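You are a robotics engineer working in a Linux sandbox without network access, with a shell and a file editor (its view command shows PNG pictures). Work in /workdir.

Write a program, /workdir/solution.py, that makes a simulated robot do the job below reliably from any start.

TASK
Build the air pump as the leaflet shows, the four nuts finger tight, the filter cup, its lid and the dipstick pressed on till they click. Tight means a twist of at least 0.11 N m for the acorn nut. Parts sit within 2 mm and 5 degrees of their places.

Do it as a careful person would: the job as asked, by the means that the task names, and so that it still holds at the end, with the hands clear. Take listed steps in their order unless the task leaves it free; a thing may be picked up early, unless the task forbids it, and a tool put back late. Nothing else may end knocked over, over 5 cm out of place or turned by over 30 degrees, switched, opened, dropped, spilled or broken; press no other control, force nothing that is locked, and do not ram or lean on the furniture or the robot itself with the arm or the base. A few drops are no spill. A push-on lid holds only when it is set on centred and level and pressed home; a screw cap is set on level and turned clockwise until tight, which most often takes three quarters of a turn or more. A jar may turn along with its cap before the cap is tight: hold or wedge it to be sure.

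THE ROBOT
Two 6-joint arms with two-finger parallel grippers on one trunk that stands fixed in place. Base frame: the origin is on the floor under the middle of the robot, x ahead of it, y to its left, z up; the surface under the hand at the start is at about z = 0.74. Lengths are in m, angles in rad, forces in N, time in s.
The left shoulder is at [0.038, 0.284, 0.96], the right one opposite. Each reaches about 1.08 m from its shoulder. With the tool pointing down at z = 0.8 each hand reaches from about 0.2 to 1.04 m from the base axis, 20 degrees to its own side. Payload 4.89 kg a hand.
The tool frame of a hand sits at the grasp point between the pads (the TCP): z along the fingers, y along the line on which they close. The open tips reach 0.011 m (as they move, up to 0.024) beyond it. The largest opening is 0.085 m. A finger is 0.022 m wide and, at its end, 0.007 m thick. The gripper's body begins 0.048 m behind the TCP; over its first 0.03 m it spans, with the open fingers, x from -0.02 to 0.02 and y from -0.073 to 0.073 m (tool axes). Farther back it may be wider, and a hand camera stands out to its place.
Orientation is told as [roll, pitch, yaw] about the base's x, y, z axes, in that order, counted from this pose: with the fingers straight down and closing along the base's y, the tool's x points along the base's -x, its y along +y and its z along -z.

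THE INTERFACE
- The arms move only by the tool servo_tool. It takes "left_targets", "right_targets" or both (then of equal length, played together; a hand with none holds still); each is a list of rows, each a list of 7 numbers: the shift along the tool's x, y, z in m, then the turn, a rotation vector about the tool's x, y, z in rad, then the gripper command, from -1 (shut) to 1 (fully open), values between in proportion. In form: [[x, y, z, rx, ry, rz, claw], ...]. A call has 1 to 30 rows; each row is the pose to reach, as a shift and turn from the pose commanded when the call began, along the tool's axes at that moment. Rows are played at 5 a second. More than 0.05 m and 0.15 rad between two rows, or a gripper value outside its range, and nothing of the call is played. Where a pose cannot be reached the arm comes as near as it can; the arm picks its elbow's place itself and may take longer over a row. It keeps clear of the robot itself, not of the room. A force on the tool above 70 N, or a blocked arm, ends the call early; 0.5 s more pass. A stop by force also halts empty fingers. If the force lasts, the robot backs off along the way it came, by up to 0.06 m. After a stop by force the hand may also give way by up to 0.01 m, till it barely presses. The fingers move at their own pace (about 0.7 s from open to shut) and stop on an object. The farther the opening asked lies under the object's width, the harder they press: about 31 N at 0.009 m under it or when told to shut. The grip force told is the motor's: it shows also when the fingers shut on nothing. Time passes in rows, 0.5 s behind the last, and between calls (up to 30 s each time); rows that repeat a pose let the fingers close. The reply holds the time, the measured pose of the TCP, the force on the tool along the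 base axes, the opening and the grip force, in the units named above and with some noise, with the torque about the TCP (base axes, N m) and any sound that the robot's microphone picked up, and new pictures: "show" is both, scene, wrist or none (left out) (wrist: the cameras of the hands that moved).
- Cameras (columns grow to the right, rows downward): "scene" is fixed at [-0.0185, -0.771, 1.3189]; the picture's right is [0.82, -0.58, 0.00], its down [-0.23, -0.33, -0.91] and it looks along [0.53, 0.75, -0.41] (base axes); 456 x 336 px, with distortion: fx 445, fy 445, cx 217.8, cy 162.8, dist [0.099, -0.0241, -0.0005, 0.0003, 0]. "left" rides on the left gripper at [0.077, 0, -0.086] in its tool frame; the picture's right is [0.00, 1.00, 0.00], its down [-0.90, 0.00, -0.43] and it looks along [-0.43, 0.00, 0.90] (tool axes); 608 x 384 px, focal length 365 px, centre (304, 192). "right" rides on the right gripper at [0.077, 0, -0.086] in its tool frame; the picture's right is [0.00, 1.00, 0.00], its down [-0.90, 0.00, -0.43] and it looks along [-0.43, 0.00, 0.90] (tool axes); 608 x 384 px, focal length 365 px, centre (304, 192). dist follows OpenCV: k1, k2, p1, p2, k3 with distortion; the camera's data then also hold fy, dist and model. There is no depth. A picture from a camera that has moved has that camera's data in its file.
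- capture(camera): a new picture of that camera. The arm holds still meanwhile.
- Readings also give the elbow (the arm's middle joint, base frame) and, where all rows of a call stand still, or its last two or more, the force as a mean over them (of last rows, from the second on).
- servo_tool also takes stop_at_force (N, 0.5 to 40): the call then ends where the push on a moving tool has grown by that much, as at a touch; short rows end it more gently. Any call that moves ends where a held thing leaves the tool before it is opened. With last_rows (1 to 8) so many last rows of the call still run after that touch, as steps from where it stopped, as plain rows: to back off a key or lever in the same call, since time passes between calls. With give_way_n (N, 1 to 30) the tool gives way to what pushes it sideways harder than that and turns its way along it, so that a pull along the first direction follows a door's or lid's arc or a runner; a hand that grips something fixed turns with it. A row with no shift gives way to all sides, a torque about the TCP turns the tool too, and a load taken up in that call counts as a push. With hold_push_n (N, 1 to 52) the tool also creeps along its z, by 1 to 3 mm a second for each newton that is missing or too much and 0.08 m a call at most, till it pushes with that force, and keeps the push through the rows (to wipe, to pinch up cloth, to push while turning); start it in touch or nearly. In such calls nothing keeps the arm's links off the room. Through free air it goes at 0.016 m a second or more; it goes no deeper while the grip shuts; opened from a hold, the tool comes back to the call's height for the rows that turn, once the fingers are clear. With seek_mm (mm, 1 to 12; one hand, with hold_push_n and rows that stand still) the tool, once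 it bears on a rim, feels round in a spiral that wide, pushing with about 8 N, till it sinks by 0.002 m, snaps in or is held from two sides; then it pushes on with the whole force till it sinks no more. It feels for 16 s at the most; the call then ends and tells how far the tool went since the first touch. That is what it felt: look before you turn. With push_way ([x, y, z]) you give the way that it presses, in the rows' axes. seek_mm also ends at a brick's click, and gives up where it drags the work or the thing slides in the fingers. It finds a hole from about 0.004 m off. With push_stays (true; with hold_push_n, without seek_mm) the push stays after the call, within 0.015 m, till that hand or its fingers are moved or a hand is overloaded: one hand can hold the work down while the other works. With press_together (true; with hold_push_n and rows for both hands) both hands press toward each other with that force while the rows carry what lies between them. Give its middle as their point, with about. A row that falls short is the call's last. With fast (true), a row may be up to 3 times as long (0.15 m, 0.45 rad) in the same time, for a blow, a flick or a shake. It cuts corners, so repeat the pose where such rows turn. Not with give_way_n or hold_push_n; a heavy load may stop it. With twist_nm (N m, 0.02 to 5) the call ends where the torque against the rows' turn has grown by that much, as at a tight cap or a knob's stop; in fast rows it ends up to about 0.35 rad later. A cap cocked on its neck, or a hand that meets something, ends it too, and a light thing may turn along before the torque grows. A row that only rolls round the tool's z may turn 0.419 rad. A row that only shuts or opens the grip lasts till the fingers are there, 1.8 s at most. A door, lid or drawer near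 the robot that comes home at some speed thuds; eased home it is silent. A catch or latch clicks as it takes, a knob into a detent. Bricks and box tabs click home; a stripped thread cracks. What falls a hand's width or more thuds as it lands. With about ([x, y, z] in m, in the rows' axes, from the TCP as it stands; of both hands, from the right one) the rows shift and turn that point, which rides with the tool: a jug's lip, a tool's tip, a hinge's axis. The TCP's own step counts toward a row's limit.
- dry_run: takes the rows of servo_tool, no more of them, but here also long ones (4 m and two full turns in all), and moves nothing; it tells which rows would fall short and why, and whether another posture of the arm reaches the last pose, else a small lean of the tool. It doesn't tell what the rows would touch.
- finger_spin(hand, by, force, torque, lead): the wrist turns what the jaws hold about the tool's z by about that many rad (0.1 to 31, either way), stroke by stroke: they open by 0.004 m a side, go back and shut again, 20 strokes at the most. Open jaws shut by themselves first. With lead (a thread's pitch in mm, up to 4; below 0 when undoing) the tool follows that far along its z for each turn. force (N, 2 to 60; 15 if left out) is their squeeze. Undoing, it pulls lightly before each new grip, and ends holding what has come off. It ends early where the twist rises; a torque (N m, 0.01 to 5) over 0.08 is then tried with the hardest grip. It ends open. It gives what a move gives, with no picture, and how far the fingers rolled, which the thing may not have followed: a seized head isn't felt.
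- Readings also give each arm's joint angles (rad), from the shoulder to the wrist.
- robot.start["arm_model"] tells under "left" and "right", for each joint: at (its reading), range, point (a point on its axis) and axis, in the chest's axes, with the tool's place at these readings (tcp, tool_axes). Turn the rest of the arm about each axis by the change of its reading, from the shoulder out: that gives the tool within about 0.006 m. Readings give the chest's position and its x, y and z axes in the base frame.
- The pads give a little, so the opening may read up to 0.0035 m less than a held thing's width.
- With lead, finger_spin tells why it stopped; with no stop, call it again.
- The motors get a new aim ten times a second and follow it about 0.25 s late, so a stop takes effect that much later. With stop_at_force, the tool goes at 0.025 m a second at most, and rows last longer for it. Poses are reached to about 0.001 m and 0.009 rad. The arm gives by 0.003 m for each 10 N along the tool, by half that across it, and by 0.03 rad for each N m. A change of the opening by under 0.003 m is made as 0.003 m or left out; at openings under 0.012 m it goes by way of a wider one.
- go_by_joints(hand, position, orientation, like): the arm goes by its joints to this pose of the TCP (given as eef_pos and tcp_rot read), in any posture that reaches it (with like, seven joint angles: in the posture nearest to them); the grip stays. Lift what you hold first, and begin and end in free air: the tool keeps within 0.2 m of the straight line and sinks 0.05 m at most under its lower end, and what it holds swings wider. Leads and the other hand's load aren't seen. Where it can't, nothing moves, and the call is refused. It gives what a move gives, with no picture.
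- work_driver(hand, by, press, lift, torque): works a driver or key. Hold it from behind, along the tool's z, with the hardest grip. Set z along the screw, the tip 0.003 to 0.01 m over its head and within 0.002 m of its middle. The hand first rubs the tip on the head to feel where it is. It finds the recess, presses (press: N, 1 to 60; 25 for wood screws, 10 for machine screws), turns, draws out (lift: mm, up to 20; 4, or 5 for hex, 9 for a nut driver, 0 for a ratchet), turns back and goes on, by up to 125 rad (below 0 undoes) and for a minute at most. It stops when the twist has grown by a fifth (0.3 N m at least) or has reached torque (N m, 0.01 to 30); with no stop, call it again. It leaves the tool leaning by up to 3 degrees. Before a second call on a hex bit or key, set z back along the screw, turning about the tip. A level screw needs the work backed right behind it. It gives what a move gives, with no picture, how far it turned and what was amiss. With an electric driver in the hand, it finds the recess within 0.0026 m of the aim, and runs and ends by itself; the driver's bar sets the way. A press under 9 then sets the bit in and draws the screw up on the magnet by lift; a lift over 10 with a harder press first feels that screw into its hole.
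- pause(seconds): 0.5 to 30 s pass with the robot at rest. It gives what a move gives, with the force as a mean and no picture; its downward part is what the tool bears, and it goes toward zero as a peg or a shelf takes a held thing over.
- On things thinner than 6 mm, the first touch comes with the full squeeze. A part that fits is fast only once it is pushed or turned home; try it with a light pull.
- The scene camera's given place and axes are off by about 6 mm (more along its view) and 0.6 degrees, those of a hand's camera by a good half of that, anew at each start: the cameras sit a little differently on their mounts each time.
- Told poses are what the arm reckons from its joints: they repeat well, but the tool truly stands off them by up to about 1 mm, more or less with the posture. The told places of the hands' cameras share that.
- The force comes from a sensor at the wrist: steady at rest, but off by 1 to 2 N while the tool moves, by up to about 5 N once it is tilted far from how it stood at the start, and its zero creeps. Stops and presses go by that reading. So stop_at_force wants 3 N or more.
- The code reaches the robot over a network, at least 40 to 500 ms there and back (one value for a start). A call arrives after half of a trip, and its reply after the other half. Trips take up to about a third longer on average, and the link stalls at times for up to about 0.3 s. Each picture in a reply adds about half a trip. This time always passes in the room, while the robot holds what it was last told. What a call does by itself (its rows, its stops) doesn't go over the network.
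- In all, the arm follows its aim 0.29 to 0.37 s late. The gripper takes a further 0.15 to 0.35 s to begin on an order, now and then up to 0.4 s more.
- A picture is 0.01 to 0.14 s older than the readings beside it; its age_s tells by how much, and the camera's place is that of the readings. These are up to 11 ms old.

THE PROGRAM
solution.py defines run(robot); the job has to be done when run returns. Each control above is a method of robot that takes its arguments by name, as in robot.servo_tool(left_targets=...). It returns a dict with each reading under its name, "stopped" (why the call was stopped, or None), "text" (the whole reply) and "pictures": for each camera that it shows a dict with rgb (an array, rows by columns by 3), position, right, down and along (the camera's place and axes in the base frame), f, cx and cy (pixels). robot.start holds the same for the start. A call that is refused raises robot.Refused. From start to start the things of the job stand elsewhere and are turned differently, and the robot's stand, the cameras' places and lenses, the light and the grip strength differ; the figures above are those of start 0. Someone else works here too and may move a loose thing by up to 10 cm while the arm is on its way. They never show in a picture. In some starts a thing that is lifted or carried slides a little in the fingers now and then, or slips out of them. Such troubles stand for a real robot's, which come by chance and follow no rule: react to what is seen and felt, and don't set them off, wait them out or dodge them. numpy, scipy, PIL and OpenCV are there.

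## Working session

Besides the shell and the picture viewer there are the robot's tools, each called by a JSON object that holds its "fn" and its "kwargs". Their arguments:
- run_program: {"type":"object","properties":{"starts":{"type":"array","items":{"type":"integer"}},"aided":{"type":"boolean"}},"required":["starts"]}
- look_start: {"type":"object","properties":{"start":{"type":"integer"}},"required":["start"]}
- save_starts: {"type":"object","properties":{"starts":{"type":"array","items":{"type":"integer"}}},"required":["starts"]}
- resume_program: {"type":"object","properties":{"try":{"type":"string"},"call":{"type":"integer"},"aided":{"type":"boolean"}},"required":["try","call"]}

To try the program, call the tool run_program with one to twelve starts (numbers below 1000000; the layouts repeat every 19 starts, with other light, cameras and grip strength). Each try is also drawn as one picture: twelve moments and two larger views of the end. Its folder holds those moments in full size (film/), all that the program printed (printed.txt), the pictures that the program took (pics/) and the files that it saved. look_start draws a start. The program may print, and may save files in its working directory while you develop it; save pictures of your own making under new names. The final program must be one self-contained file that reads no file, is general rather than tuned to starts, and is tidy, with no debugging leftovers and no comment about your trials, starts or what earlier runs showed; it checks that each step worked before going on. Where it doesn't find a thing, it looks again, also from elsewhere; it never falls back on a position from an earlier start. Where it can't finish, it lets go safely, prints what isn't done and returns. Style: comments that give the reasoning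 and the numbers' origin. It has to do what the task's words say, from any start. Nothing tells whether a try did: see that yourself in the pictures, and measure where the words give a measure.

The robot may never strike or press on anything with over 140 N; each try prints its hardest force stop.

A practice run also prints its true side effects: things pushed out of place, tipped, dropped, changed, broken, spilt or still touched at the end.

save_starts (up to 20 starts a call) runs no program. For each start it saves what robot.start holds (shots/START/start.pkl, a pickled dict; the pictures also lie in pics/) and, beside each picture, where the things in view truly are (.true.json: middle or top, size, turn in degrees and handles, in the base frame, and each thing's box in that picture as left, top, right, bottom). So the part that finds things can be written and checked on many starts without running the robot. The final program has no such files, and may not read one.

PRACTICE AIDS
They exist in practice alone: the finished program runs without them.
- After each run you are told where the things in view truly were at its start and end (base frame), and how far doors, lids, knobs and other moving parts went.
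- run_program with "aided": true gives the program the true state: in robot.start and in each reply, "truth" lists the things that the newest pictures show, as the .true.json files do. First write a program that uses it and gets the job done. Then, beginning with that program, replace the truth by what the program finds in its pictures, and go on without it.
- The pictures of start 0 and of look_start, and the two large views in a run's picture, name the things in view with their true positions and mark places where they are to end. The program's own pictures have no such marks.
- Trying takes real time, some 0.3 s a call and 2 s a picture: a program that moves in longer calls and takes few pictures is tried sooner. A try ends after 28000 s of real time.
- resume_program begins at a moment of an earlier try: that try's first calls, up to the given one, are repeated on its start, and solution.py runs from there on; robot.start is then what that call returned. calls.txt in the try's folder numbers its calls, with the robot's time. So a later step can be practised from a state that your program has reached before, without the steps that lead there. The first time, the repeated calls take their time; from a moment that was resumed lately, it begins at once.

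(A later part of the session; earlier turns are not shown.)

```bash
cd /workdir; cat src/e_bench.py
```

```text
# ---------------------------------------------------------------------------------------------
# The bench: what stands on it, and how it is found in pictures
# ---------------------------------------------------------------------------------------------
PEGS = (100, 50, 0, -50)                                    # mm along the strip
RACKS = list(itertools.product((47.5, -47.5), (57.5, -57.5)))     # mm on the board
RAILS = [(x, y + side) for x, y in RACKS for side in (27, -27)]
SURE = 0.45         # true parts score 0.6 to 0.95, the best false matches about 0.3
WARY = 0.65         # but a grey part that may lie any way fits many a corner and shadow by up to 0.6


class Agreement:
    """How well a flat outline agrees with an overhead view at each spot, turned its best way."""

    def __init__(self, mosaic, face, yaws):
        self.mosaic = mosaic
        maps = np.array([mosaic.scan(face, pose(mosaic.eye - FAR * UP, turn(z=yaw))) for yaw in yaws])
        self.scores, self.yaws = maps.max(0), np.array(yaws)[maps.argmax(0)]

    def best(self, most, weight):
        return [pose(self.mosaic.on_level((column, row), self.mosaic.eye[2] - FAR), turn(z=self.yaws[row, column]))
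                for column, row in peaks(self.scores * weight, 0.12, 9, most)]


class Bench:
    def __init__(self, pump):
        self.pump = pump
        self.height = pump[2, 3]
        self.loose, self.built = [], []
        self.fallen = set()         # the kinds of which a part may have tumbled
        self.wary = True            # till a lost part is not to be found otherwise
        self.board = self.strip = None
        self.fixed = [block(pump, (-600, 900), (-1500, 1500), (-50, 0)),           # the bench top
                      block(pump, (-68, 46), (-70, 70), (0, 6.5)),                 # base plate
                      block(pump, (-37, 37), (-50, 50), (0, DECK), 12),            # crankcase
                      block(pump, (-12, 12), (-56, 56), (25, 60)),                 # its plugs
                      block(pump, (30, 52), (-12, 12), (46, 70)),                  # hub
                      block(pump @ pose((0, 0, 58.1 * MM), turn(y=np.pi / 2)), (-55, 55), (-55, 55), (50, 66), 55),
                      post(pump, TUBE, 0, 11, (0, TUBE_TOP)), post(pump, 0, 0, 18, (DECK, 135)),
                      *(post(pump, x, y, 4, (DECK, STUD_TOP)) for x, y in STUDS)]
        # Until they are measured, all that may stand beside and behind the pump is kept clear of.
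        self.fittings = [block(pump, (-260, 90), (-700, 520), (0, 70)), block(pump, (90, 500), (-1200, 520), (0, 280))]

    def solids(self, without=(), loose=True, slack=0.0):
        parts = self.built + (self.loose if loose else [])
        return Solids(self.fixed + self.fittings + solids_of(part for part in parts if part not in without), slack)

    def lacking(self, kind):
        """How many parts of a kind are not accounted for."""
        return kind.count - sum(part.kind is kind for part in self.loose + self.built)

    def racks(self, kind):
        """The poses in which a thin part lies raised: a plate on two rails, a washer on one or on a peg."""
        places = [(self.board, x, y, 21) for x, y in (RAILS if kind is WASHER else RACKS)]
        places += [(self.strip, 0, y, 19) for y in PEGS if kind is WASHER]
        return [frame @ pose(np.array(place) * MM) for frame, *place in places]

    def spot(self, x, y, z=0.0):
        return apply(self.pump, np.array([x, y, z]) * MM)

    def local(self, point):
        return apply(inverse(self.pump), point) / MM

    def overhead(self, views, level, pitch):
        """A view from above of all that the arms can reach of the bench, true for a level in mm."""
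        return overhead(views, self.spot(-260, -580), self.spot(260, 560), self.height + level * MM, pitch * MM)

    def measure_fittings(self, views):
        """Finds the plates' board, the washers' strip and the feet of the two leaflet stands."""
        mosaic = self.overhead(views, 9, 2)
        yaws = bearing(self.pump[:, 0]) + np.arange(-12, 13, 2) * DEG
        fittings, frames = [], []
        for width, length in ((170, 220), (48, 250)):
            wood = cv2.blur(mosaic.paint("wood"), (width // 2, length // 2))
            face = flat(slab(width, length, 1, 0))
            for board in frames:        # it would hold the strip's outline too
                wood[mosaic.outline(Shape([prism(slab(190, 240, 1, 0), 1)]), board) > 0] = 0
            found = Agreement(mosaic, face, yaws).best(1, (wood / max(wood.max(), 0.3)) ** 6)
            if not found:
                return False
            frame = shifted(fit(face, found[0], [mosaic], (0.005, 0.005, 0, 0, 0, 0.02)), -9 * MM * UP)
            fittings.append(block(frame, (-width / 2, width / 2), (-length / 2, length / 2), (0, 9)))
            frames.append(frame)
        # The board carries two rails for each plate, the strip four pegs for the washers and a tube.
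        self.board, self.strip = frames
        fittings += [block(self.board, (x - 15, x + 15), (y - 3.5, y + 3.5), (0, 21)) for x, y in RAILS]
        fittings += [post(self.strip, 0, y, 6, (0, 19)) for y in PEGS] + [post(self.strip, 0, -100, 10.5, (0, 66))]
        mosaic = self.overhead(views, 0, 2)
        # The pump's leaflet leans back by 28 degrees.
        foot = self.stand_foot(mosaic, 235)
        fittings.append(block(foot @ pose(axes=turn(y=28 * DEG)), (-2, 200), (-220, 220), (-30, 305)))
        # The one beside it shows its back: a thin foot, two ribs, and the sheet leaning over them.
        foot = self.stand_foot(mosaic, -220)
        fittings += [block(foot, (-2, 200), (-215, 215), (0, 4)),
                     block(foot @ pose((0.038, 0, 0.27), turn(y=-30 * DEG)), (-8, 12), (-220, 220), (-320, 6))]
        fittings += [block(foot @ pose(axes=turn(y=15 * DEG)), (7, 100), (y - 8, y + 8), (0, 230)) for y in (125, -125)]
        # Farther to the right stands another kit.
        self.fittings = fittings + [block(self.pump, (-230, 500), (-1200, -600), (0, 120)),
                                    block(self.pump, (90, 500), (-1200, -560), (0, 280))]
        return True

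    def stand_foot(self, mosaic, y):
        """The clearest straight edge, 420 mm long, behind the row of fittings; as a pose at its middle."""
        along = np.arange(-245, 246, 5)[:, None] * MM
        yaws = bearing(self.pump[:, 0]) + np.arange(-14, 14.1, 0.4)[:, None] * DEG
        lines = np.array([along * heading(yaw + np.pi / 2) for yaw in yaws[:, 0]])
        feet = []
        for x in range(84, 230):
            points = self.spot(x, y) + lines
            cosine, sine = (sample(field, mosaic.pixels(points)) for field in mosaic.grain)
            scores = cv2.blur(cosine * np.cos(2 * yaws) - sine * np.sin(2 * yaws), (85, 1))[:, 42:-42]
            line_number, middle = np.unravel_index(scores.argmax(), scores.shape)
            feet.append((scores.max(), pose(points[line_number, 42 + middle], turn(z=yaws[line_number, 0]))))
        # A printed frame runs just behind the edge, so the nearest of the clear lines counts. If
        # there is none, the stand is taken to be as near as it could stand.
        clear = 0.9 * max(0.55, *(score for score, _ in feet))
        return next((foot for score, foot in feet if score > clear), pose(self.spot(84, y), self.pump[:3, :3]))

    def good_views(self, kind, frame, views, solids):
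        """The three nearest views that show most of a part."""
        low, high = kind.shape.corners.min(0), kind.shape.corners.max(0)
        probes = apply(frame, (low + high) / 2 + 0.35 * (high - low) * [(0, 0, 1), (1, 1, 1), (1, -1, 1), (-1, 1, 1), (-1, -1, 1)])
        chosen = []
        for view in sorted(views, key=lambda view: np.linalg.norm(view.eye - probes[0])):
            shown = sample(view.free, view.pixels(probes)) > 0.5
            if shown.sum() >= 4 and (shown & ~solids.hide(view.eye, probes)).sum() >= 4 and len(chosen) < 3:
                chosen.append(view)
        return chosen

    def recognise(self, views, kinds, known=(), levels=None):
        """The parts of these kinds that the views show, apart from the known ones."""
        solids, maps = self.solids(loose=False), {}
        found = list(known)
        for attempt in range(3):
            wanted = [kind for kind in kinds if attempt < len(levels or kind.levels)
                      and sum(part.kind is kind for part in found + self.built) < kind.count]
            guesses, supports = [], Solids(self.fixed + self.fittings + solids_of(found + self.built))
            for kind in wanted:
                level = (levels or kind.levels)[attempt]
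                starts = list(self.by_face(kind, views, level, maps)) if kind.face else []
                if not kind.face or kind is CYLINDER and kind in self.fallen:
                    starts += self.by_colour(kind, views, level, solids)
                for frames in starts:
                    x, y, _ = self.local(frames[0][:3, 3])
                    if not (-260 < x < 230 and abs(y) < 580) or any(clash(Part(kind, frames[0]), part) for part in found):
                        continue
                    seen = self.good_views(kind, frames[0], views, solids)
                    if seen:
                        first = max((fitted(kind, frame, seen[:1], 0.1 * (frame is not frames[0] and kind.face is not None))
                                     for frame in frames), key=score_of)
                        if first.score > 0.3:
                            guesses.append(self.measure(kind, first.frame, seen, supports))
            # Washers come last, as the bright ring in the filter cup looks just like one.
            for part in sorted(guesses, key=lambda part: (part.kind is WASHER) - part.score):
                grey = part.kind.paint in ("steel", "metal", "dark grey")
                if (part.score > (WARY if grey and self.wary and part.kind in self.fallen else SURE)
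                        and not any(clash(part, other) for other in found + self.built)
                        and sum(other.kind is part.kind for other in found + self.built) < part.kind.count):
                    found.append(part)
        return found[len(known):]

    def measure(self, kind, frame, views, supports):
        """A loose part from a pose near the true one, which may have it the wrong way round."""
        def evidence(part):
            # Both ways have much the same outline, so what counts is how much more they explain.
            matches = [view.match(kind.shape, part.frame, 1.0)[2:] for view in views]
            edges = sum((distinct * np.exp(-0.5 * off ** 2) - 0.35).sum() for off, distinct in matches)
            if kind in (INTAKE_VALVE, OUTLET_VALVE) and part.frame[2, 2] > 0.8:
                return edges + (100 if shows_vents(part.frame, views) else -100)
            return edges

        fallen = kind in self.fallen
        part = locate(kind, frame, views, supports, fallen)
        flips = [pose(axes=turn(z=np.pi))] if kind.turns == 1 else []
        if fallen and any(rest[2, 2] < -0.5 for rest in kind.tumbles):
            flips.append(pose(kind.shape.bodies[0][:, 2].max() * UP, turn(y=np.pi)))
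        for flip in flips:
            part = max(part, locate(kind, part.frame @ flip, views, supports, fallen), key=evidence)
        return part

    def by_face(self, kind, views, level, maps):
        """Lists of likely poses, one for each spot where the kind's flat outline seems to be."""
        pitch = 2 if kind.width > 30 else 1
        top = 6 * round((level + kind.shape.bodies[0][:, 2].max() / MM) / 6)
        if (kind.face, top) not in maps:
            yaws = np.arange(0, np.pi, 6 * DEG) if kind.turns else [0.0]
            maps[kind.face, top] = Agreement(self.overhead(views, top, pitch), kind.face, yaws)
        agreement = maps[kind.face, top]
        coloured = cv2.blur(agreement.mosaic.paint(kind.paint), (int(kind.width / pitch),) * 2)
        for frame in agreement.best(3 + kind.count, np.minimum(1, 2.5 * coloured)):
            frame[2, 3] = self.height + level * MM
            frames, tilts = [frame], [heading(side) for side in np.arange(4) * np.pi / 2]
            if kind.levels is RACKED or kind.turns and kind in self.fallen:     # as one that slid off its rails
                frames += [frame @ pose(axes=turn(*0.33 * tilt)) for tilt in tilts]
            if kind is HEAD and kind in self.fallen:        # upside down, it rocks on its spigot
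                frames += [kind.resting(turn(*0.25 * tilt) @ UPSIDE_DOWN, frame[:3, 3], bearing(frame[:, 0])) for tilt in tilts]
            yield frames

    def by_colour(self, kind, views, level, solids):
        """Lists of likely poses, one for each patch of the kind's colour that is thick enough."""
        patches, level = [], self.height + level * MM
        for view in sorted(views, key=lambda view: view.eye[2]):
            size = kind.width * MM * view.focal / (view.eye[2] - level)
            for pixel in peaks(cv2.GaussianBlur(view.paint(kind.paint), (0, 0), size / 3), 0.4, int(size), 12):
                spot = view.on_level(pixel, level + 10 * MM)
                patches.append((np.linalg.norm(spot - view.eye), spot - 10 * MM * UP, view))
        taken = []
        for _, spot, view in sorted(patches, key=lambda patch: patch[0]):
            if any(np.linalg.norm(spot - other) < 8 * MM for other in taken):
                continue
            taken.append(spot)
            if solids.distances(spot[None] + 12 * MM * UP).min() < 0 or solids.hide(view.eye, spot + 12 * MM * UP)[0]:
                continue
            frames = [kind.resting(rest, spot, yaw * DEG) for rest in kind.rests + kind.tumbles * (kind in self.fallen)
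                      for yaw in (range(0, 360, 20) if abs(rest[2, 2]) < 0.99 else (0, 30) if kind.turns else (0,))]
            frames = [view.centred(kind.shape, frame, kind.paint) for frame in frames]
            colourings = [view.colouring(kind.shape, frame, kind.paint) for frame in frames]
            merits = np.array([inside - around for inside, around in colourings])
            best = [frames[index] for index in np.argsort(-merits)[:5] if merits[index] > max(0.3, merits.max() - 0.15)]
            if best:
                yield best


def judge(kind, frame, views):
    """From 0 to 1: how well the views bear out a part's edges and colour."""
    scores = []
    for view in views:
        inside, around = view.colouring(kind.shape, frame, kind.paint)
        # A small part would also fit inside a larger one of its colour, but not with a clear margin.
        scores.append(view.support(kind.shape, frame) * min(1, inside / 0.75) * (1 if kind.face else 1 - around))
    return float(np.mean(scores))


def fitted(kind, frame, views, slant=0.0, rising=True):
    """A part fitted to the views from a pose near the true one; its tilt may be off by `slant`."""
    rise = rising * (0.004 if kind.face or len(views) > 1 else 0.0005)
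    spin = 0.3 if kind.turns or abs(frame[2, 2]) < 0.999 or slant else 0
    frame = fit(kind.shape, frame, views, (0.01, 0.01, rise, slant, slant, spin), (4, 3, 2, 1, 1))
    return Part(kind, frame, judge(kind, frame, views))


def locate(kind, frame, views, supports, fallen):
    """A loose part as it rests: level if that fits, else aslant, as on the edge of something."""
    def grounded(part, slant):
        """The part slid along the steepest line of sight, where it is least sure, to the nearest top that can bear it."""
        corners = apply(part.frame, kind.shape.corners)
        lowest = corners[corners[:, 2].argmin()]
        sight = min((unit(part.waist - view.eye) for view in views), key=lambda sight: sight[2])
        # Aslant it stands on its lowest corner; level it needs a top under its middle, or a plate two rails.
        foot, reach = (lowest, 4 * MM) if slant else (part.waist, (26 if kind.width > 50 else 3) * MM)
        for rise in sorted(set(supports.tops(foot, 0.05) - lowest[2]), key=abs):
            shift = rise * sight / sight[2]
            under, near = (supports.tops(foot + shift, within) - lowest[2] - rise for within in (0, reach))
            if abs(rise) < 0.025 and (np.abs(near) < 0.1 * MM).any() and not ((under > MM) & (under < 0.013)).any():
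                if abs(rise) < 4 * MM:
                    return Part(kind, shifted(part.frame, shift), part.score)
                found = fitted(kind, shifted(part.frame, shift), views, slant, False)
                return found if found.score > part.score - 0.15 else part
        return part

    level = grounded(fitted(kind, kind.levelled(frame), views), 0)
    wary = fallen and kind.width > 25       # large parts seldom land level, and their tilt shows well
    if level.score > (0.9 if wary else 0.75):
        return level
    starts = [frame] + [kind.turned(level.frame, turn(*0.3 * heading(side))) for side in np.arange(4) * np.pi / 2]
    aslant = grounded(max((fitted(kind, start, views, 0.2) for start in starts), key=score_of), 0.02)
    # With its tilt free, an outline always fits a little better.
    return aslant if aslant.score > level.score + (0.03 if wary else 0.1) else level


def shows_vents(frame, views):
    """Whether a valve at this pose shows the ring of six holes in its top."""
    circle = apply(frame, ring(11, 13.5, corners=48) * MM)
    waves = sum(np.abs(np.fft.rfft(sample(view.rgb, view.pixels(circle)).sum(1))) for view in views)
    return waves[6] > 0.025 * waves[0]      # the holes give 0.04 to 0.25, the plain underside under 0.01


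def hanging(tip, views):
    """A list with the washer that hangs by its hole on the tip of a stud, if the views show one."""
    frames = [tip @ pose(axes=turn(z=side * DEG)) @ pose((3.6 * MM, 0, -3 * MM), turn(y=60 * DEG)) for side in range(0, 360, 30)]
    parts = [fitted(WASHER, frame, views, 0.1) for frame in frames if views]
    return [part for part in sorted(parts, key=score_of)[-1:] if part.score > SURE]


def in_fingers(kind, frame, view):
    """A held part's pose, from a guess. Between the pads it can only shift and turn in their plane."""
    def merit(found):
        # A change is believed only if it fits clearly better; the smaller the part, the less one view tells.
        shift = math.dist(Part(kind, found).waist, Part(kind, frame).waist) / MM
        return (view.support(kind.shape, found) + 0.06 * (found is firm) - shift * (0.07 if kind.width < 25 else 0.01)
                - 0.02 * angle_between(found[:3, 2], frame[:3, 2]) / DEG)

    axes = view.tool[:3, :3]
    firm = fit(kind.shape, frame, [view], (0.0005, 0.0002, 0.0002, 0.003, 0.02, 0.003), (3, 2, 1.5, 1, 1), axes)
    # One view hardly tells a shift across the fingers from one along them. What slides goes down
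    # by its weight or up by a touch, so these ways are tried, with the tilt held and with it free.
    slid = [fit(kind.shape, shifted(frame, -drop * UP), [view], (0.0003, 0.0002, 0.003, 0.003, slant, 0.003),
                (5, 3, 2, 1.5, 1, 1), axes) for drop in np.arange(-4, 10, 2) * MM for slant in (0.01, 0.2)]
    return max([firm, *slid], key=merit)


def solids_of(parts):
    return [solid for part in parts for solid in part.solids()]


def score_of(part):
    return part.score


def clash(part, other):
    """Whether two findings are of one thing, as they lie in each other."""
    margin = (4 if part.kind is other.kind else 0.3) * MM       # a thin part may lie on one of another kind
    return any(Solids(a.solids()).distances(b.waist[None]).min() < margin for a, b in ((part, other), (other, part)))
```

```bash
cd /workdir; cat src/d_parts.py; cat dev/log.py; cat dev/t78.py; cat dev/off.py
```

```text
# ---------------------------------------------------------------------------------------------
# The kit. A part's frame is at the middle of its underside, turned as it sits on the pump. The
# pump's frame is on the bench under the piston, with x toward the flywheel.
# ---------------------------------------------------------------------------------------------
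STUDS = [(19.5, 31), (-19.5, -31), (19.5, -31), (-19.5, 31)]        # crosswise, as nuts are tightened
DECK, STUD_TOP, TUBE, TUBE_TOP, POCKET, SPIGOT = 84.5, 195.4, -52.3, 61.2, 11.6, 4.0
PUMP = Shape(
    [prism(slab(114, 140.2, 1, 0, x=-11.1), 6.3), lathe((109.4, 50.6), (109.4, 65.9))[:, ::-1] + (0, 0, 58.1)]
    + [lathe((7.7, DECK), (7.7, STUD_TOP - 1.3), (5.2, STUD_TOP), x=x, y=y) for x, y in STUDS],
    rims=[slab(58.1, 82.3, 7.8, DECK), ring(32, 134.8), ring(11.9, TUBE_TOP, TUBE), ring(21.8, TUBE_TOP, TUBE)]
    + [ring(5.2, STUD_TOP, x, y) for x, y in STUDS]
    + [ring(6.5, 8.6, x, y) for x in (-56.2, 34.1) for y in (60.4, -60.4)],
    screens=[np.vstack([slab(76, 100, 14, 6), slab(76, 100, 14, 76), slab(64, 88, 10, DECK - 0.5)]),
             lathe((36, 100), (36, 134.5)), lathe((21.8, 0), (21.8, TUBE_TOP), x=TUBE)])


def pump_above(height):
    """What there is of the studs and the piston above a height in mm."""
    posts = [(7.7, STUD_TOP, x, y) for x, y in STUDS] + [(36, 134.8, 0, 0)]
    return [Shape([lathe((size, height), (size, top), x=x, y=y)]) for size, top, x, y in posts if top > height]


@dataclasses.dataclass(eq=False)
class Kind:
    name: str
    shape: Shape
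    paint: str
    turns: int                  # in how many turns about its axis it is the same; 0 for a round one
    width: float                # mm between the pads, which close along its x
    waist: float                # mm: the height at which the pads take it
    depths: tuple               # mm by which the finger tips may reach past the waist, the best first
    rests: tuple = (UPRIGHT,)   # the ways it is laid out, or stood
    tumbles: tuple = ()         # further ways in which it may lie after a fall
    count: int = 1
    levels: tuple = (0, 9)      # mm over the bench at which it may rest, the likeliest first
    crosswise: float = None     # mm between pads that close along its y, where that is another grip
    face: Shape = None          # the flat outline by which it is sought, if not by its colour

    @property
    def height(self):
        return self.shape.corners[:, 2].max()

    @property
    def thin(self):
        return self.height < 3 * MM

    def same_turns(self):
        """The turns about its axis that leave it as it is."""
        count = self.turns or 24
        return np.array([pose(axes=turn(z=2 * np.pi * step / count)) for step in range(count)])

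    def balls(self):
        return np.vstack([box_balls(x, y, z, 9, 1) for x, y, z, _ in self.boxes()])

    def turned(self, frame, rotation):
        """A pose turned about the part's waist."""
        waist = frame[:3, 2] * self.waist * MM
        return pose(frame[:3, 3] + waist - rotation @ waist, rotation @ frame[:3, :3])

    def levelled(self, frame):
        """The nearest pose in which it can rest on a level top."""
        # Seen from the part, a round one may have any side up.
        spins = self.same_turns[:, :3, :3] if self.turns else [turn(z=bearing(frame[2, :3]) + side) for side in (-np.pi / 2, np.pi / 2)]
        ups = np.array([frame[:3, :3] @ spin @ rest[2] for rest in self.rests + self.tumbles for spin in spins])
        up = ups[ups[:, 2].argmax()]
        return self.turned(frame, turn(*unit(np.cross(up, UP)) * angle_between(up, UP)))

    def resting(self, rest, spot, yaw):
        """Its pose when it rests with its waist over a spot of a level surface."""
        axes = turn(z=yaw) @ rest
        waist = axes[:, 2] * self.waist * MM * (1, 1, 0)
        return pose(spot - waist - (self.shape.corners @ axes[2]).min() * UP, axes)

    def boxes(self):
        """Its bodies as ranges in mm with a rounding."""
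        for body in self.shape.bodies:
            low, high = body.min(0) / MM, body.max(0) / MM
            radius = np.linalg.norm(body[:, :2] / MM - (low + high)[:2] / 2, axis=1).max()
            yield *zip(low, high), (high - low)[:2].min() / 2 if radius < 0.51 * (high - low)[:2].max() else 0


OVERTURNED = (ON_SIDE, UPSIDE_DOWN)


def flat(*loops):
    return Shape([], loops)


PLATE_FACE = flat(slab(58, 82, 8, 0), *(ring(9.2, 0, x, y) for x, y in STUDS))


def plate(name, paint, thickness, pockets, depths, bores=None, waist=None, extras=(), **more):
    """A part with the stack's outline and the four holes for the studs.

    `pockets` are the further holes in its top, as diameter and place; `bores` those in its
    underside, where that looks different.
    """
    def holes(others, z):
        return [ring(9.2, z, x, y) for x, y in STUDS] + [ring(size, z, 0, y) for size, y in others]

    shape = Shape([prism(slab(58, 82, 8, 0), thickness), *extras], [slab(58, 82, 8, thickness)] if thickness > 5 else [],
                  holes(pockets, thickness) + (holes(bores, 0) if bores else []))
    return Kind(name, shape, paint, 1 if extras else 2, 58, thickness / 2 if waist is None else waist, depths,
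                crosswise=None if extras else 82, face=PLATE_FACE, **more)


def pair(diameter):
    return [(diameter, POCKET), (diameter, -POCKET)]


def valve(name, paint):
    return Kind(name, Shape([lathe((16.7, 0), (16.7, 13.5)), lathe((5, 13.5), (5, 15.7))], [ring(16.7, 13.5)]),
                paint, 0, 16.7, 9.5, (5.5, 3.5, 2), tumbles=(*OVERTURNED, turn(x=-155 * DEG)))     # the last tipped over its nub


def nut_shape():
    foot, shoulder = ring(16.2, 0, corners=6), ring(16.2, 12.5, corners=6)
    dome = lathe((13, 12.5), *[(13 * np.cos(angle), 13.5 + 6.5 * np.sin(angle)) for angle in np.linspace(0, 1.4, 5)])
    flats = [[foot[side - 1], foot[side], shoulder[side], shoulder[side - 1]] for side in (0, 2, 4)]
    return Shape([np.vstack([foot, shoulder]), dome], flats)


NIPPLE = [lathe(*steps)[:, [0, 2, 1]] * (1, -1, 1) + (0, 0, 11.5)
          for steps in ([(14, 41), (14, 46)], [(7.5, 46), (7.5, 57.6)])]
RACKED = (21, 9, 0)         # on the board's rails, on the board, on the bench
BASE_GASKET = plate("base gasket", "green", 1.5, [(40.2, 0)], (8.5, 5.5, 3), levels=RACKED)
CYLINDER = plate("finned cylinder", "red", 60, [(44.6, 0)], (12, 4), waist=50, tumbles=(ON_SIDE, turn(y=np.pi / 2)))
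COPPER_GASKET = plate("copper gasket", "copper", 2, [(41.2, 0)], (8.5, 5.5, 3), levels=RACKED)
VALVE_PLATE = plate("valve plate", "metal", 8, pair(18.2), (10, 6, 3), pair(12), tumbles=OVERTURNED, levels=RACKED)
INTAKE_VALVE, OUTLET_VALVE = valve("intake valve", "blue"), valve("outlet valve", "brass")
HEAD_GASKET = plate("head gasket", "dark grey", 1.5, pair(19.5), (8.5, 5.5, 3), levels=RACKED)
HEAD = plate("cylinder head", "metal", 26, [], (12, 9, 5, 2), pair(19.5), waist=18, tumbles=OVERTURNED,
             extras=[lathe((12.2, 26), (12.2, 33.2), y=SPIGOT), *NIPPLE])
WASHER = Kind("washer", Shape([lathe((16.6, 0), (16.6, 1.6))], holes=[ring(9, 1.6)]), "steel", 0, 16.8, 0.8,
              (7.2, 4), count=4, levels=(19, 9, 0), face=flat(ring(16.6, 0), ring(9, 0)))
HALF_WASHER = flat(ring(16.6, 0.8)[[*range(-6, 6), *range(6, -6, -1)]])
NUT = Kind("acorn nut", nut_shape(), "brass", 6, 16.2, 9.5, (6.5, 4, 2.5, 1.5), (ON_SIDE, UPRIGHT), count=4, crosswise=14)
CUP = Kind("filter cup", Shape([lathe((43, 0), (43, 10)), lathe((38.6, 10), (38.6, 18.5))], [ring(32.5, 18.5), ring(12, 0)]),
           "black", 0, 43, 6, (5, 3, 1.5), tumbles=OVERTURNED)
ELEMENT = Kind("filter element", Shape([lathe((30, 0), (30, 23))], [ring(30, 23)], [ring(13.5, 23)]),
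               "brass", 0, 30, 17, (6, 4, 2), tumbles=(ON_SIDE,))
LID = Kind("filter lid", Shape([lathe((44.8, 0), (44.8, 27.5), (42, 29))], [ring(42, 29), ring(39, 0)]),
           "orange", 0, 44.8, 18, (7, 3), tumbles=OVERTURNED)
DIPSTICK = Kind("dipstick", Shape([lathe((3.8, 0), (3.8, 38.5)), lathe((11.5, 38.5), (11.5, 46)),
                                   lathe((20, 46), (20, 63))]), "brass", 0, 20, 55, (9, 6, 3), (ON_SIDE,))
KINDS = [BASE_GASKET, CYLINDER, COPPER_GASKET, VALVE_PLATE, INTAKE_VALVE, OUTLET_VALVE, HEAD_GASKET, HEAD,
         WASHER, NUT, CUP, ELEMENT, LID, DIPSTICK]


@dataclasses.dataclass(eq=False)
class Part:
    kind: Kind
    frame: np.ndarray
    score: float = 0.0

    @property
    def waist(self):
        return apply(self.frame, (0, 0, self.kind.waist * MM))

    @property
    def lying(self):
        return self.frame[2, 2] < 0.5

    @property
    def upturned(self):
        return self.frame[2, 2] < -0.5

    def solids(self):
        return [block(self.frame, *box) for box in self.kind.boxes()]
# ---- development harness ----
import pickle, time, traceback, gzip
_log=open('log.txt','w',buffering=1); _J=[None]; _truth={}
class _Pics:
    n=0; f=open('pics.pkl','wb')
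    def __len__(s): return s.n
    def append(s,p): pickle.dump(p,s.f); s.f.flush(); s.n+=1
_pics=_Pics()
np.set_printoptions(precision=1,suppress=True,linewidth=200)
def _t():
    j=_J[0]; return max(a.reply['time_s'] for a in j.arms) if j else 0
def L(*a): print('%7.1f'%_t(),*a,file=_log)
def _loc(p):
    b=_J[0].bench; return b.local(p) if b else np.array(p)*1000
def _fr(f):
    if f is None: return 'None'
    return '%s yaw%.0f tilt%.1f'%(_loc(f[:3,3]),bearing(f[:3,0])/DEG,angle_between(f[:3,2],UP)/DEG)
def _tl(f): return '%s side%.0f lean%.0f'%(_loc(f[:3,3]),bearing(f[:3,0])/DEG,angle_between(f[:3,2],-UP)/DEG)
def _true(kind,frame,reply=None):
    T=[t for t in (reply or _J[0].busy.reply).get('truth') or [] if kind.name in t['name']]
    if not T: return 'truth -'
    T=[t for t in T if np.linalg.norm(frame[:3,3]-t['centre'])<.12] or T
    c=apply(frame,(kind.shape.corners.min(0)+kind.shape.corners.max(0))/2)
    t=min(T,key=lambda t:np.linalg.norm(c-t['centre'])); return 'err%s tilt%s'%((c-t['centre'])*1000,t['tilt'])
def _wrap(owner,name,after=None,before=None):
    f=owner[name] if isinstance(owner,dict) else getattr(owner,name)
    def g(*a,**k):
        if before: before(*a,**k)
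        t=time.process_time()
        try: r=f(*a,**k)
        except Exception as e:
            L('  !',name,type(e).__name__,e)
            if not isinstance(e,(Mishap,Failed)): L(traceback.format_exc())
            raise
        if after:
            s=after(r,*a,**k)
            if s is not None: L(name,s,'[%.1fs]'%(time.process_time()-t) if time.process_time()-t>1 else '')
        return r
    if isinstance(owner,dict): owner[name]=g
    else: setattr(owner,name,g)
_lean=[None]
def _note(r,arm,reply):
    said=[l for l in str(reply.get('text')).split('\n') if 'leant' in l or 'hardest press' in l]
    if said and said!=_lean[0]: _lean[0]=said; L('LEAN',said,arm.name,_tl(arm.measured))
    if (reply.get('stopped') and 'changed by' not in str(reply['stopped'])) or reply.get('heard') or 'fingers rolled' in reply:
        return '%s stopped=%s heard=%s rolled=%s at %s gap %.1f'%(arm.name,reply.get('stopped'),reply.get('heard'),reply.get('fingers rolled'),_loc(arm.measured[:3,3]),arm.gap*1000)
_wrap(Arm,'note',_note)
def _play(r,arm,poses,**o):
    if 'hold_push_n' in o:
        said=[l for l in arm.reply['text'].split('\n') if not l.startswith(('left_','right_','chest','time_s','truth'))]
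        return '%s F%s at %s %s'%({k:v for k,v in o.items() if k!='push_way'},np.array(arm.reading('ft_force')),_loc(arm.measured[:3,3]),' | '.join(said)[:300])
_wrap(Arm,'play',_play)
def _pic(v,arm):
    import inspect
    tag=([f.function for f in inspect.stack(0) if f.function in ('look_in_hand','take','seen_on','search','trace','fetch','find','survey','find_pump')]+['other'])[0]
    j=_J[0]; v.number=len(_pics); p=dict(arm.reply['pictures'][arm.name])
    _pics.append(dict(tag=tag,hand=arm.name,pic=p,position=arm.measured[:3,3],gap=arm.gap,mount=arm.mount,truth=arm.reply.get('truth'),t=_t(),seat=getattr(j,'_seat',None),
        held=None if not j.held else (j.held.kind.name,j.hold.tool,j.hold.rough),pump=j.bench.pump if j.bench else None))
_wrap(Arm,'picture',_pic)
_wrap(Arm,'feel',lambda r,arm,s,f,**k:'%s by %.1f -> %s F%s'%(r,np.linalg.norm(s)*1000,_loc(arm.measured[:3,3]),np.array(arm.reading('ft_force'))))
_wrap(Arm,'grip',lambda r,arm,o:'ask %.1f gap %.1f force %.0f'%(o*1000,arm.gap*1000,arm.reading('gripper_force')))
_wrap(Arm,'settle',lambda r,arm,g,**k:'left %s'%((g[:3,3]-arm.measured[:3,3])*1000))
_wrap(Arm,'ease',lambda r,arm,*a:'F%s at %s'%(np.array(arm.reading('ft_force'))-arm.unloaded,_loc(arm.measured[:3,3])))
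_wrap(Job,'find_pump',lambda r,j:_fr(r))
def _dump(j):
    b=j.bench
    return dict(pump=b.pump,fittings=b.fittings,loose=[(p.kind.name,p.frame,p.score) for p in b.loose],built=[(p.kind.name,p.frame) for p in b.built],
                arms=[dict(mount=a.mount,offset=a.offset,aim=a.aim,opening=a.opening) for a in j.arms],busy=j.busy and j.busy.name)
def _survey(r,j):
    pickle.dump(dict(_dump(j),start={k:v for k,v in j.robot.start.items() if k!='pictures'}),open('bench.pkl','wb'))
    return 'pump %s yaw %.2f offsets %s found %d missing %s weak %s'%(j.bench.pump[:3,3]*1000,bearing(j.bench.pump[:3,0])/DEG,[a.offset*1000 for a in j.arms],len(j.bench.loose),
        [k.name for k in KINDS if sum(p.kind is k for p in j.bench.loose)<k.count],[(p.kind.name,round(p.score,2)) for p in j.bench.loose if p.score<.6])
_wrap(Job,'survey',_survey)
def _begin(j,seat):
    j._seat=(seat.kind.name,seat.frame); L('=====',seat.kind.name,'calls',_calls[0]); _states.append(dict(_dump(j),call=_calls[0],name=seat.kind.name)); pickle.dump(_states,open('states.pkl','wb'))
    if seat.kind.name==STOP_AT: raise Failed('stop')
_states=[]; _calls=[0]
_wrap(Job,'install',None,_begin)
def _choose(r,j,parts,seat,*a):
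    t,p,s=r
    if not t: return 'NONE '+_fr(p.frame)
    return '%s %s straight=%s cost %.1f open %.0f pick %s place %s'%(t.arm.name,'rough'*t.hold.rough+'pinch'*t.hold.pinch,s,t.cost,t.opening*1000,_tl(p.frame@t.hold.tool),_tl(t.goal@t.hold.tool))
_wrap(Job,'choose',_choose)
_wrap(Job,'update',lambda r,j,p,v:'#%d %s score %.2f %s'%(v[-1].number,_fr(p.frame),p.score,_true(p.kind,p.frame)))
def _inf(r,kind,frame,view):
    d=inverse(view.tool)@r@inverse(inverse(view.tool)@frame); w=kind.waist*MM*UP
    return '#%d moved(tool) %s rot %s support %.2f (was %.2f) %s'%(view.number,(apply(r,w)-apply(frame,w))@view.tool[:3,:3]*1000,rotation_vector(d[:3,:3])/DEG,view.support(kind.shape,r),view.support(kind.shape,frame),_true(kind,r))
_wrap(globals(),'in_fingers',_inf)
_wrap(Job,'lower',lambda r,j,seat,goal:'%s lacking %.1f goal over seat %.1f'%(r,((j.busy.measured@inverse(j.hold.tool))[2,3]-goal[2,3])*1000,(goal[2,3]-seat.frame[2,3])*1000))
_wrap(Job,'screw_on',lambda r,j:str(r))
_wrap(Job,'tamp',lambda r,j,p,seat:'done')
_wrap(Job,'put_down',lambda r,j,g:_fr(j.bench.loose[-1].frame))
_wrap(Job,'bring',lambda r,j,g:'at '+_tl(g)); _wrap(Job,'trace',lambda r,j,seat:str(r),lambda j,seat:L('trace from',_loc(j.last_seen))); _wrap(Job,'confirm',lambda r,j,s,c:None)
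def _rec(r,b,views,kinds,known=(),levels=None):
    if known is b.loose and r: return '#%s '%[getattr(v,'number',0) for v in views]+'; '.join('%s %s %.2f %s'%(p.kind.name,_fr(p.frame),p.score,_true(p.kind,p.frame)) for p in r)
_wrap(Bench,'recognise',_rec)
_wrap(Job,'find',lambda r,j,k:None); _wrap(Job,'recover',lambda r,j:'ok')
_wrap(Job,'seen_on',lambda r,j,p,seat:'#%d %s seat:%s'%(len(_pics)-1,r and 'off %s tilt %.1f'%((p.frame[:3,3]-seat.frame[:3,3])*1000,angle_between(p.frame[:3,2],UP)/DEG),_true(seat.kind,seat.frame)))
_init=Job.__init__
def _init2(self,robot): _init(self,robot); _J[0]=self
Job.__init__=_init2
class _Counted:
    def __init__(s,r): s._r=r
    def __getattr__(s,n):
        f=getattr(s._r,n)
        if n in ('servo_tool','finger_spin','pause','capture','go_by_joints'):
            def g(*a,**k): _calls[0]+=1; return f(*a,**k)
            return g
        return f
_run=run
STOP_AT=None
def run(robot):
    try: _run(_Counted(robot))
    except Exception: L(traceback.format_exc()); print(traceback.format_exc()[-600:])
    L('end, cpu %.0f calls %d pics %d'%(time.process_time(),_calls[0],len(_pics)))
from off import *
import t64
j=t64.job('031_start233',('cylinder head',0)); b=j.bench; _,P,V=run_of('031_start233')
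b.loose=[p for p in b.loose if p.kind is not HEAD]; b.fallen.add(HEAD); S=b.solids()
T=truth_of(P[67],HEAD)[0]; print(T['tilt'],T.get('turn'),b.local(T['centre']),{k:v for k,v in T.items() if k not in('box',)})
d=lambda p:'%s yaw%.0f tilt%.0f %.2f'%(b.local(p.waist).round(),bearing(p.frame[:3,0])/DEG,angle_between(p.frame[:3,2],UP)/DEG,p.score)
for n in (63,64,66,67,68,69):
    v=V[n]; maps={}; out=[]
    for level in (0,9):
        for frames in b.by_face(HEAD,[v],level,maps):
            if math.dist(frames[0][:2,3],T['centre'][:2])<.04:
                fs=[fitted(HEAD,f,[v],0.1*(f is not frames[0])) for f in frames]; first=max(fs,key=score_of)
                out.append((level,d(first),len(b.good_views(HEAD,frames[0],[v],b.solids(loose=False))),d(b.measure(HEAD,first.frame,[v],S))))
    print(n,P[n]['tag'],out)
    best=max((fitted(HEAD,pose(b.spot(-55,113,z),turn(z=yaw*DEG)@turn(x=t*DEG)),[v],.2) for z in (8,14) for yaw in (18,24) for t in (0,12)),key=score_of); print('    ideal',d(best),v.support(HEAD.shape,best.frame),v.colouring(HEAD.shape,best.frame,'metal'),d(b.measure(HEAD,best.frame,[v],S)))
"""offline access to the pictures of a logged run"""
from env import *
K={k.name:k for k in KINDS}
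def pics_of(d):
    f=open(d+'pics.pkl','rb'); P=[]
    while True:
        try: p=pickle.load(f)
        except (EOFError,pickle.UnpicklingError): return P
        P+=p if isinstance(p,list) else [p]
def run_of(name):
    d='/workdir/runs/%s/'%name; D=pickle.load(open(d+'bench.pkl','rb')); b=Bench(D['pump']); b.fittings=D['fittings']; b.board,b.strip=(shifted(f[0],-4.5*MM*UP) for f in D['fittings'][:2]); b.loose=[Part(K[n],f,s) for n,f,s in D['loose']]
    P=pics_of(d); b.D=D
    class Views:
        def __len__(s): return len(P)
        def __getitem__(s,n):
            p=P[n]; a=D['arms'][p['hand']=='right']; early=p['tag'] in('survey','find_pump') and np.abs(p['mount']-a['mount']).max()>1e-9
            v=HandView(p['pic'],p['position']+(a['offset'] if early else 0),p['gap'],a['mount']).mask_fingers(); v.p=p; v.raw=p['pic']['rgb']; v.number=n; return v
    return b,P,Views()
def truth_of(p,kind): return [t for t in p['truth'] or [] if kind.name in t['name']]
def save(rows,name='a'): cv2.imwrite('/workdir/v/%s.png'%name,np.clip(rows,0,255).astype(np.uint8)[...,::-1])
def grid(ims,cols):
    ims=list(ims)
    while len(ims)%cols: ims.append(ims[0]*0)
    return np.vstack([np.hstack(ims[i:i+cols]) for i in range(0,len(ims),cols)])
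```

```bash
cd /workdir; cat src/f_grasps.py
```

```text
# ---------------------------------------------------------------------------------------------
# Choosing how to take a part and how to set it down
# ---------------------------------------------------------------------------------------------
FROM_ABOVE = np.array([[0, 1, 0], [1, 0, 0], [0, 0, -1.0]])     # the tool in a part's frame, closing along its x
STEEPEST = 64 * DEG     # a hand that leans more has its wrist on the bench


@dataclasses.dataclass
class Hold:
    """A way to hold a part: the tool's pose in the part's frame, and the opening on it."""
    tool: np.ndarray
    width: float
    cost: float
    rough: bool = False     # the part will turn in the closing fingers, so its pose there is not known
    pinch: bool = False     # the finger tips are pressed on the top that the part lies on


@dataclasses.dataclass
class Transfer:
    arm: Arm
    hold: Hold
    opening: float          # before the grip
    goal: np.ndarray        # the part's pose when it is let go
    cost: float


@dataclasses.dataclass
class Seat:
    """Where a part is to end. It meets what guides it `entry` mm above that."""
    kind: Kind
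    frame: np.ndarray
    entry: float
    span: float                              # mm between finger tips that press on its top
    clicks: bool = False
    leans: tuple = (0, 9, -9, 18, -18)       # degrees between the hand and the part's axis

    def raised(self, height):
        return shifted(self.frame, height * MM * UP)


def hold_at(waist, axes, width, across, depth, cost, **how):
    """The hold that has the waist `depth` mm from the finger tips and `across` mm off the pads' middle."""
    place = waist - axes @ (across * MM, 0, tip_reach(width * MM) - depth * MM)
    return Hold(pose(place, axes), width * MM, cost, **how)


def holds_of(kind, leans):
    """The holds of a kind with the hand at these angles (degrees) to its axis, the surest first."""
    grips = [(0, kind.width)] + ([(90, kind.crosswise)] if kind.crosswise else [])
    if kind.turns == 1:
        grips.append((180, kind.width))
    holds = []
    for (spin, width), lean, offset, rank in itertools.product(grips, leans, (0, 0.5, -0.5, 1, -1), range(len(kind.depths))):
        # Off its middle, a plate is taken farther along its edge, and a small part farther out on the pads.
        along, across = (24 * offset * kind.width / width, 0) if kind.width > 50 else (0, 5 * offset)
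        holds.append(hold_at(turn(z=spin * DEG) @ (0, along * MM, kind.waist * MM), turn(z=spin * DEG) @ turn(x=lean * DEG) @ FROM_ABOVE,
                             width, across, kind.depths[rank], 0.5 * rank + 1.5 * abs(offset) + 3 * (width > 80)))
    return sorted(holds, key=lambda hold: hold.cost)


def pinches_of(kind):
    """Holds for a thin part that lies flat on a top, good for a short way only.

    Level finger tips ride up over so low an edge. With the hand leaning a little, one corner of
    each pad gets right down to the top, and the part is taken just inside these corners.
    """
    offsets = (0, 12, -12) if kind.width > 50 else (0,)
    return [hold_at(np.array([0, offset, 0.4 + 1.5 * abs(np.sin(lean * DEG))]) * MM, turn(x=lean * DEG) @ FROM_ABOVE,
                    kind.width, -9.5 * np.sign(lean), 0, 3 + abs(offset) / 8 + abs(lean) / 8, pinch=True)
            for lean in (8, -8, 18, -18) for offset in offsets]


def rough_holds(part):
    """Holds that are not square to a part, for one that lies too close to something for a true hold."""
    kind, holds = part.kind, []
    # What the fingers may take: its corners, the height of its middle, and its width. Both in mm.
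    handles = [(kind.shape.corners, kind.height / MM / 2 if part.lying and kind.height < 0.03 else kind.waist, kind.width)]
    if kind is DIPSTICK and part.lying:
        handles.append((lathe((3.8, 0), (3.8, 8)) * MM, 3, 3.8))       # the end of its rod
    for (corners, middle, size), side, lean, cant in itertools.product(
            handles, np.arange(0, 360, 10) * DEG, np.arange(-54, 55, 9) * DEG, (0, 12, -12)):
        axes = tool_axes(side, lean) @ turn(x=cant * DEG)
        width = np.ptp(corners @ part.frame[:3, :3].T @ axes[:, 1]) / MM
        if width < min(80, 1.6 * size):
            # A leaning hand takes the part with the lower half of its pads, to keep their corners off the bench.
            holds += [hold_at(middle * MM * UP, part.frame[:3, :3].T @ axes, width, across - 7 * axes[2, 0], depth,
                              4 + width / size + abs(lean) + abs(cant) / 8 - depth / 8 + abs(across) / 5 + 2 * (size < 5), rough=True)
                      for across in (0, 5, -5) for depth in (4, 2)]
    return sorted(holds, key=lambda hold: hold.cost)


def depth_of(kind, hold):
    """How far the tool has to draw back till its finger tips are clear of the part."""
    return tip_reach(hold.width) - apply(inverse(hold.tool), kind.shape.corners)[:, 2].min()


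def cheapest(arm, tools, openings, solids, bound=np.inf, origin=None):
    """The cost and number of the tool pose with least against it.

    That is an awkward arm, a long turn from the `origin`, a leaning hand and little room. The cost
    is inf if no pose can be had at all the openings for less than `bound`.
    """
    start = None if origin is None else arm.joints(origin)
    tools = np.array(tools)
    leans, cants = np.arccos(np.clip(-tools[:, 2, 2], -1, 1)), np.abs(tools[:, 2, 1])
    # Unless there is no other way, the two fingers are to reach down about equally far.
    costs = np.array([2 * lean ** 2 + 0.6 * arm.strain(tool, start) + 4 * (cant > 0.25) if lean < STEEPEST and cant < 0.55 else np.inf
                      for tool, lean, cant in zip(tools, leans, cants)])
    hands = [gripper_balls(round(opening, 4)) for opening in openings]
    # For each group: the least room, ample room, and the cost of lacking it. The fingers have little margin to give up.
    groups = ([(fingers, max(0, solids.slack - 1.5 * MM), 3 * MM, 0.25) for fingers, _, _ in hands]
              + [(links, 0, 12 * MM, 0.5) for _, links, _ in hands] + [(hands[0][2], 0, 12 * MM, 1.0)])
    for balls, least, ample, weight in groups:
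        alive = np.flatnonzero(costs < bound)
        if len(alive):
            room = solids.clearance(moved_balls(tools[alive], balls)) - least
            costs[alive] += np.where(room < 0, np.inf, weight * np.maximum(0, 1 - room / ample))
    for number in np.argsort(costs):
        # The arm also has to be able to come and go.
        tool = tools[number]
        if costs[number] < bound and all(
                arm.clearance(near, [], solids) > 0.005 and solids.clearance(moved_balls(near, hands[0][2])) > 0
                for near in (tool, backed(tool, 0.02), backed(tool, 0.04), shifted(tool, 0.025 * UP))):
            if arm.escape(backed(tool, 0.04), tool[2, 3] + 0.24, hands[0][2:], solids):
                return costs[number], number
    return np.inf, None


def best_pick(arm, part, hold, solids, bound):
    """The cheapest of a hold's equal turns on a part as it lies: the cost, the turned hold, the opening."""
    best = np.inf, hold, OPEN
    turned = hold.tool[None] if hold.rough else part.kind.same_turns @ hold.tool
    for margin, extra in ((6 * MM, 0), (3 * MM, 0.8))[hold.pinch:]:     # between each pad and the part, before they close
        opening = min(OPEN, hold.width + 2 * margin)
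        cost, number = cheapest(arm, part.frame @ turned, (opening, hold.width), solids, min(bound, best[0]) - extra)
        if number is not None:
            best = cost + extra, dataclasses.replace(hold, tool=turned[number]), opening
    return best


def best_place(arm, hold, goals, solids, bound=np.inf, origin=None):
    """The cheapest of some poses to let a held part go at, and its cost."""
    cost, number = cheapest(arm, goals @ hold.tool, (min(OPEN, hold.width + 7 * MM), hold.width), solids, bound, origin)
    return cost, None if number is None else goals[number]


def release_pose(arm, hold, seat, solids, origin=None):
    """The cost of bringing a part to its seat with a hold, and the lowest pose down to which the hand can go along."""
    for height in (*range(8), *range(8, 80, 4)):
        if height < max(seat.entry - 4.5, seat.entry / 2):      # far enough down its guides to drop straight
            cost, goal = best_place(arm, hold, seat.raised(height) @ seat.kind.same_turns, solids, origin=origin)
            if goal is not None:
                return cost + min(1.0, height / 8), goal
    return np.inf, None


class Planner:
    """The ways to bring one part nearer to its seat. Each gives a Transfer, or None if it cannot be done."""

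    def __init__(self, bench, arms, part, seat, slack=0.0):
        self.bench, self.arms, self.seat, self.kind = bench, arms, seat, part.kind
        self.origin, self.solids = part.waist, bench.solids([part])
        self.squeezed = bench.solids([part], slack=slack)       # what the hand keeps clear of as it takes the part

    def transfer(self, part, holds, place):
        """A cheap way to take the part with one of the holds; `place` gives the cost and pose of letting it go.

        The first arm is preferred. The surest holds come first, so the search ends after a few finds.
        """
        best, finds = Transfer(None, None, OPEN, None, np.inf), 0
        for hold, (rank, arm) in itertools.product(holds, enumerate(self.arms)):
            if hold.cost >= best.cost - 0.3 or finds == 12:
                break
            cost = hold.cost + 0.6 * rank
            pick_cost, turned, opening = best_pick(arm, part, hold, self.squeezed, best.cost - cost)
            if pick_cost < np.inf:
                place_cost, goal = place(arm, turned, part.frame @ turned.tool)
                finds += goal is not None
                if cost + pick_cost + place_cost < best.cost:
                    best = Transfer(arm, turned, opening, goal, cost + pick_cost + place_cost)
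        return best if finds else None

    def spots(self):
        """Roomy spots on the bench, from which an arm can take the part on to its seat; the nearest first."""
        def reaches(arm, point):
            return any(arm.joints(pose(point + 0.03 * UP, tool_axes(side))) is not None for side in (0, np.pi))

        seat = self.seat.frame[:3, 3]
        arms = [arm for arm in self.arms if reaches(arm, seat)]
        spots = np.array([self.bench.spot(x, y) for x in range(-170, 101, 15) for y in range(-540, 451, 15)])
        room = self.solids.distances(spots + 5 * MM * UP)[1:].min(0) - self.kind.width * MM / 2
        costs = (np.linalg.norm(spots - self.origin, axis=1) + np.linalg.norm(spots - seat, axis=1)
                 + 12 * np.maximum(0, 0.06 - room))
        chosen = []
        for index in np.argsort(costs):
            spot = spots[index]
            if (room[index] > 0.025 and len(chosen) < 12 and all(math.dist(spot, other) > 0.05 for other in chosen)
                    and any(reaches(arm, spot * 1.03) for arm in arms)):
                chosen.append(spot)
        return chosen

    def set_down(self, choices, arm, hold, origin):
        """The cost and pose of the best place on the bench; `choices` are stacks of poses, the likeliest first."""
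        # A finger's corner may reach the bench first; the part then drops these last millimetres.
        hand = moved_balls(min(choices[0] @ hold.tool, key=lambda tool: tool[2, 2]), np.vstack(gripper_balls(hold.width)))
        drop = max(0.6 * MM, self.bench.height + 0.2 * MM - (hand[:, 2] - hand[:, 3]).min())
        best = np.inf, None
        for number, goals in enumerate(choices if drop < 3.5 * MM else ()):
            extra = 0.1 * number + drop / (3 * MM)
            cost, goal = best_place(arm, hold, pose(drop * UP) @ goals, self.solids, best[0] - extra, origin)
            if goal is not None:
                best = cost + extra, shifted(goal, -drop * UP)
        return best

    def to_seat(self, part):
        holds = holds_of(self.kind, self.seat.leans)
        if self.kind is NUT:        # to be turned, it is held by two flats on the tool's axis
            holds = [hold for hold in holds if hold.width < 15 * MM and np.hypot(*hold.tool[:2, 3]) < 0.1 * MM]
        return self.transfer(part, holds, lambda arm, hold, origin: release_pose(arm, hold, self.seat, self.solids, origin))

    def leads_on(self, goal):
        """Whether a part that is put down at this pose can be taken on from there."""
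        part = Part(self.kind, goal)
        return self.kind is not self.seat.kind or self.to_seat(part) or part.lying and self.to_stand(part)

    def to_stand(self, part):
        """Puts a part where it is easily taken again: upright, on a rack if it is thin, on its side if it is upside down."""
        def distance(goals):
            return math.dist(Part(kind, goals[0]).waist[:2], self.origin[:2])

        kind = self.kind
        if kind.thin:
            holds = sorted(pinches_of(kind) + holds_of(kind, range(-63, 64, 9)), key=lambda hold: hold.cost)
            choices = sorted((rack @ kind.same_turns for rack in self.bench.racks(kind)
                              if self.solids.clearance(moved_balls(shifted(rack, 2 * MM * UP), kind.balls)) > 0), key=distance)
        else:
            # To turn a part, the hand takes it leaning one way and lets it go leaning the other way.
            leans = (135, 126, 144, 117, 108) if part.upturned else (54, 45, 36) if part.lying else (0, 9, 18, 27, 36)
            holds = holds_of(kind, sorted({*leans, *np.negative(leans)}, key=lambda lean: leans.index(abs(lean))))
            rest, turns = (ON_SIDE, kind.same_turns) if part.upturned else (UPRIGHT, [np.eye(4)])
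            choices = [np.array([kind.resting(rest, spot, yaw) @ same for yaw in np.arange(0, 360, 20) * DEG for same in turns])
                       for spot in self.spots]
        choices = [goals for goals in choices if kind is not DIPSTICK and (distance(goals) > 0.01 or part.frame[2, 2] < 0.99)]
        for _ in range(6):
            transfer = choices and self.transfer(part, holds, functools.partial(self.set_down, choices))
            if not transfer:
                break
            if self.leads_on(transfer.goal):
                return transfer
            choices = [goals for goals in choices if math.dist(goals[0][:2, 3], transfer.goal[:2, 3]) > 0.04]
        return None

    def to_open_spot(self, part):
        """Moves a part, as it rests, to where the hand has room to take it on, or just out of another one's way."""
        holds = holds_of(self.kind, range(-126, 127, 9)) + rough_holds(part)
        holds = list(itertools.islice((hold for hold in holds if any(
            best_pick(arm, part, hold, self.squeezed, np.inf)[0] < np.inf for arm in self.arms)), 60))
        # To take a lying part on, the hand leans toward its top; the easiest such postures are tried first.
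        options = [(min(arm.strain(pose(spot, tool_axes(way + side * np.pi, (0.5 - side) * 80 * DEG)))
                        for arm in self.arms for side in (0, 1)) + 0.15 * number, way, spot)
                   for number, spot in enumerate(self.spots if holds else ()) for way in np.arange(0, 360, 45) * DEG]
        for _, way, spot in sorted(options, key=lambda option: option[0])[:40]:
            goal = self.kind.resting(part.frame[:3, :3], spot, way - bearing(part.frame[:3, 2]))
            transfer = self.transfer(part, holds, functools.partial(self.set_down, [goal[None]]))
            if transfer and (self.leads_on(goal) or self.to_stand(Part(self.kind, goal))):
                return transfer
        return None
```

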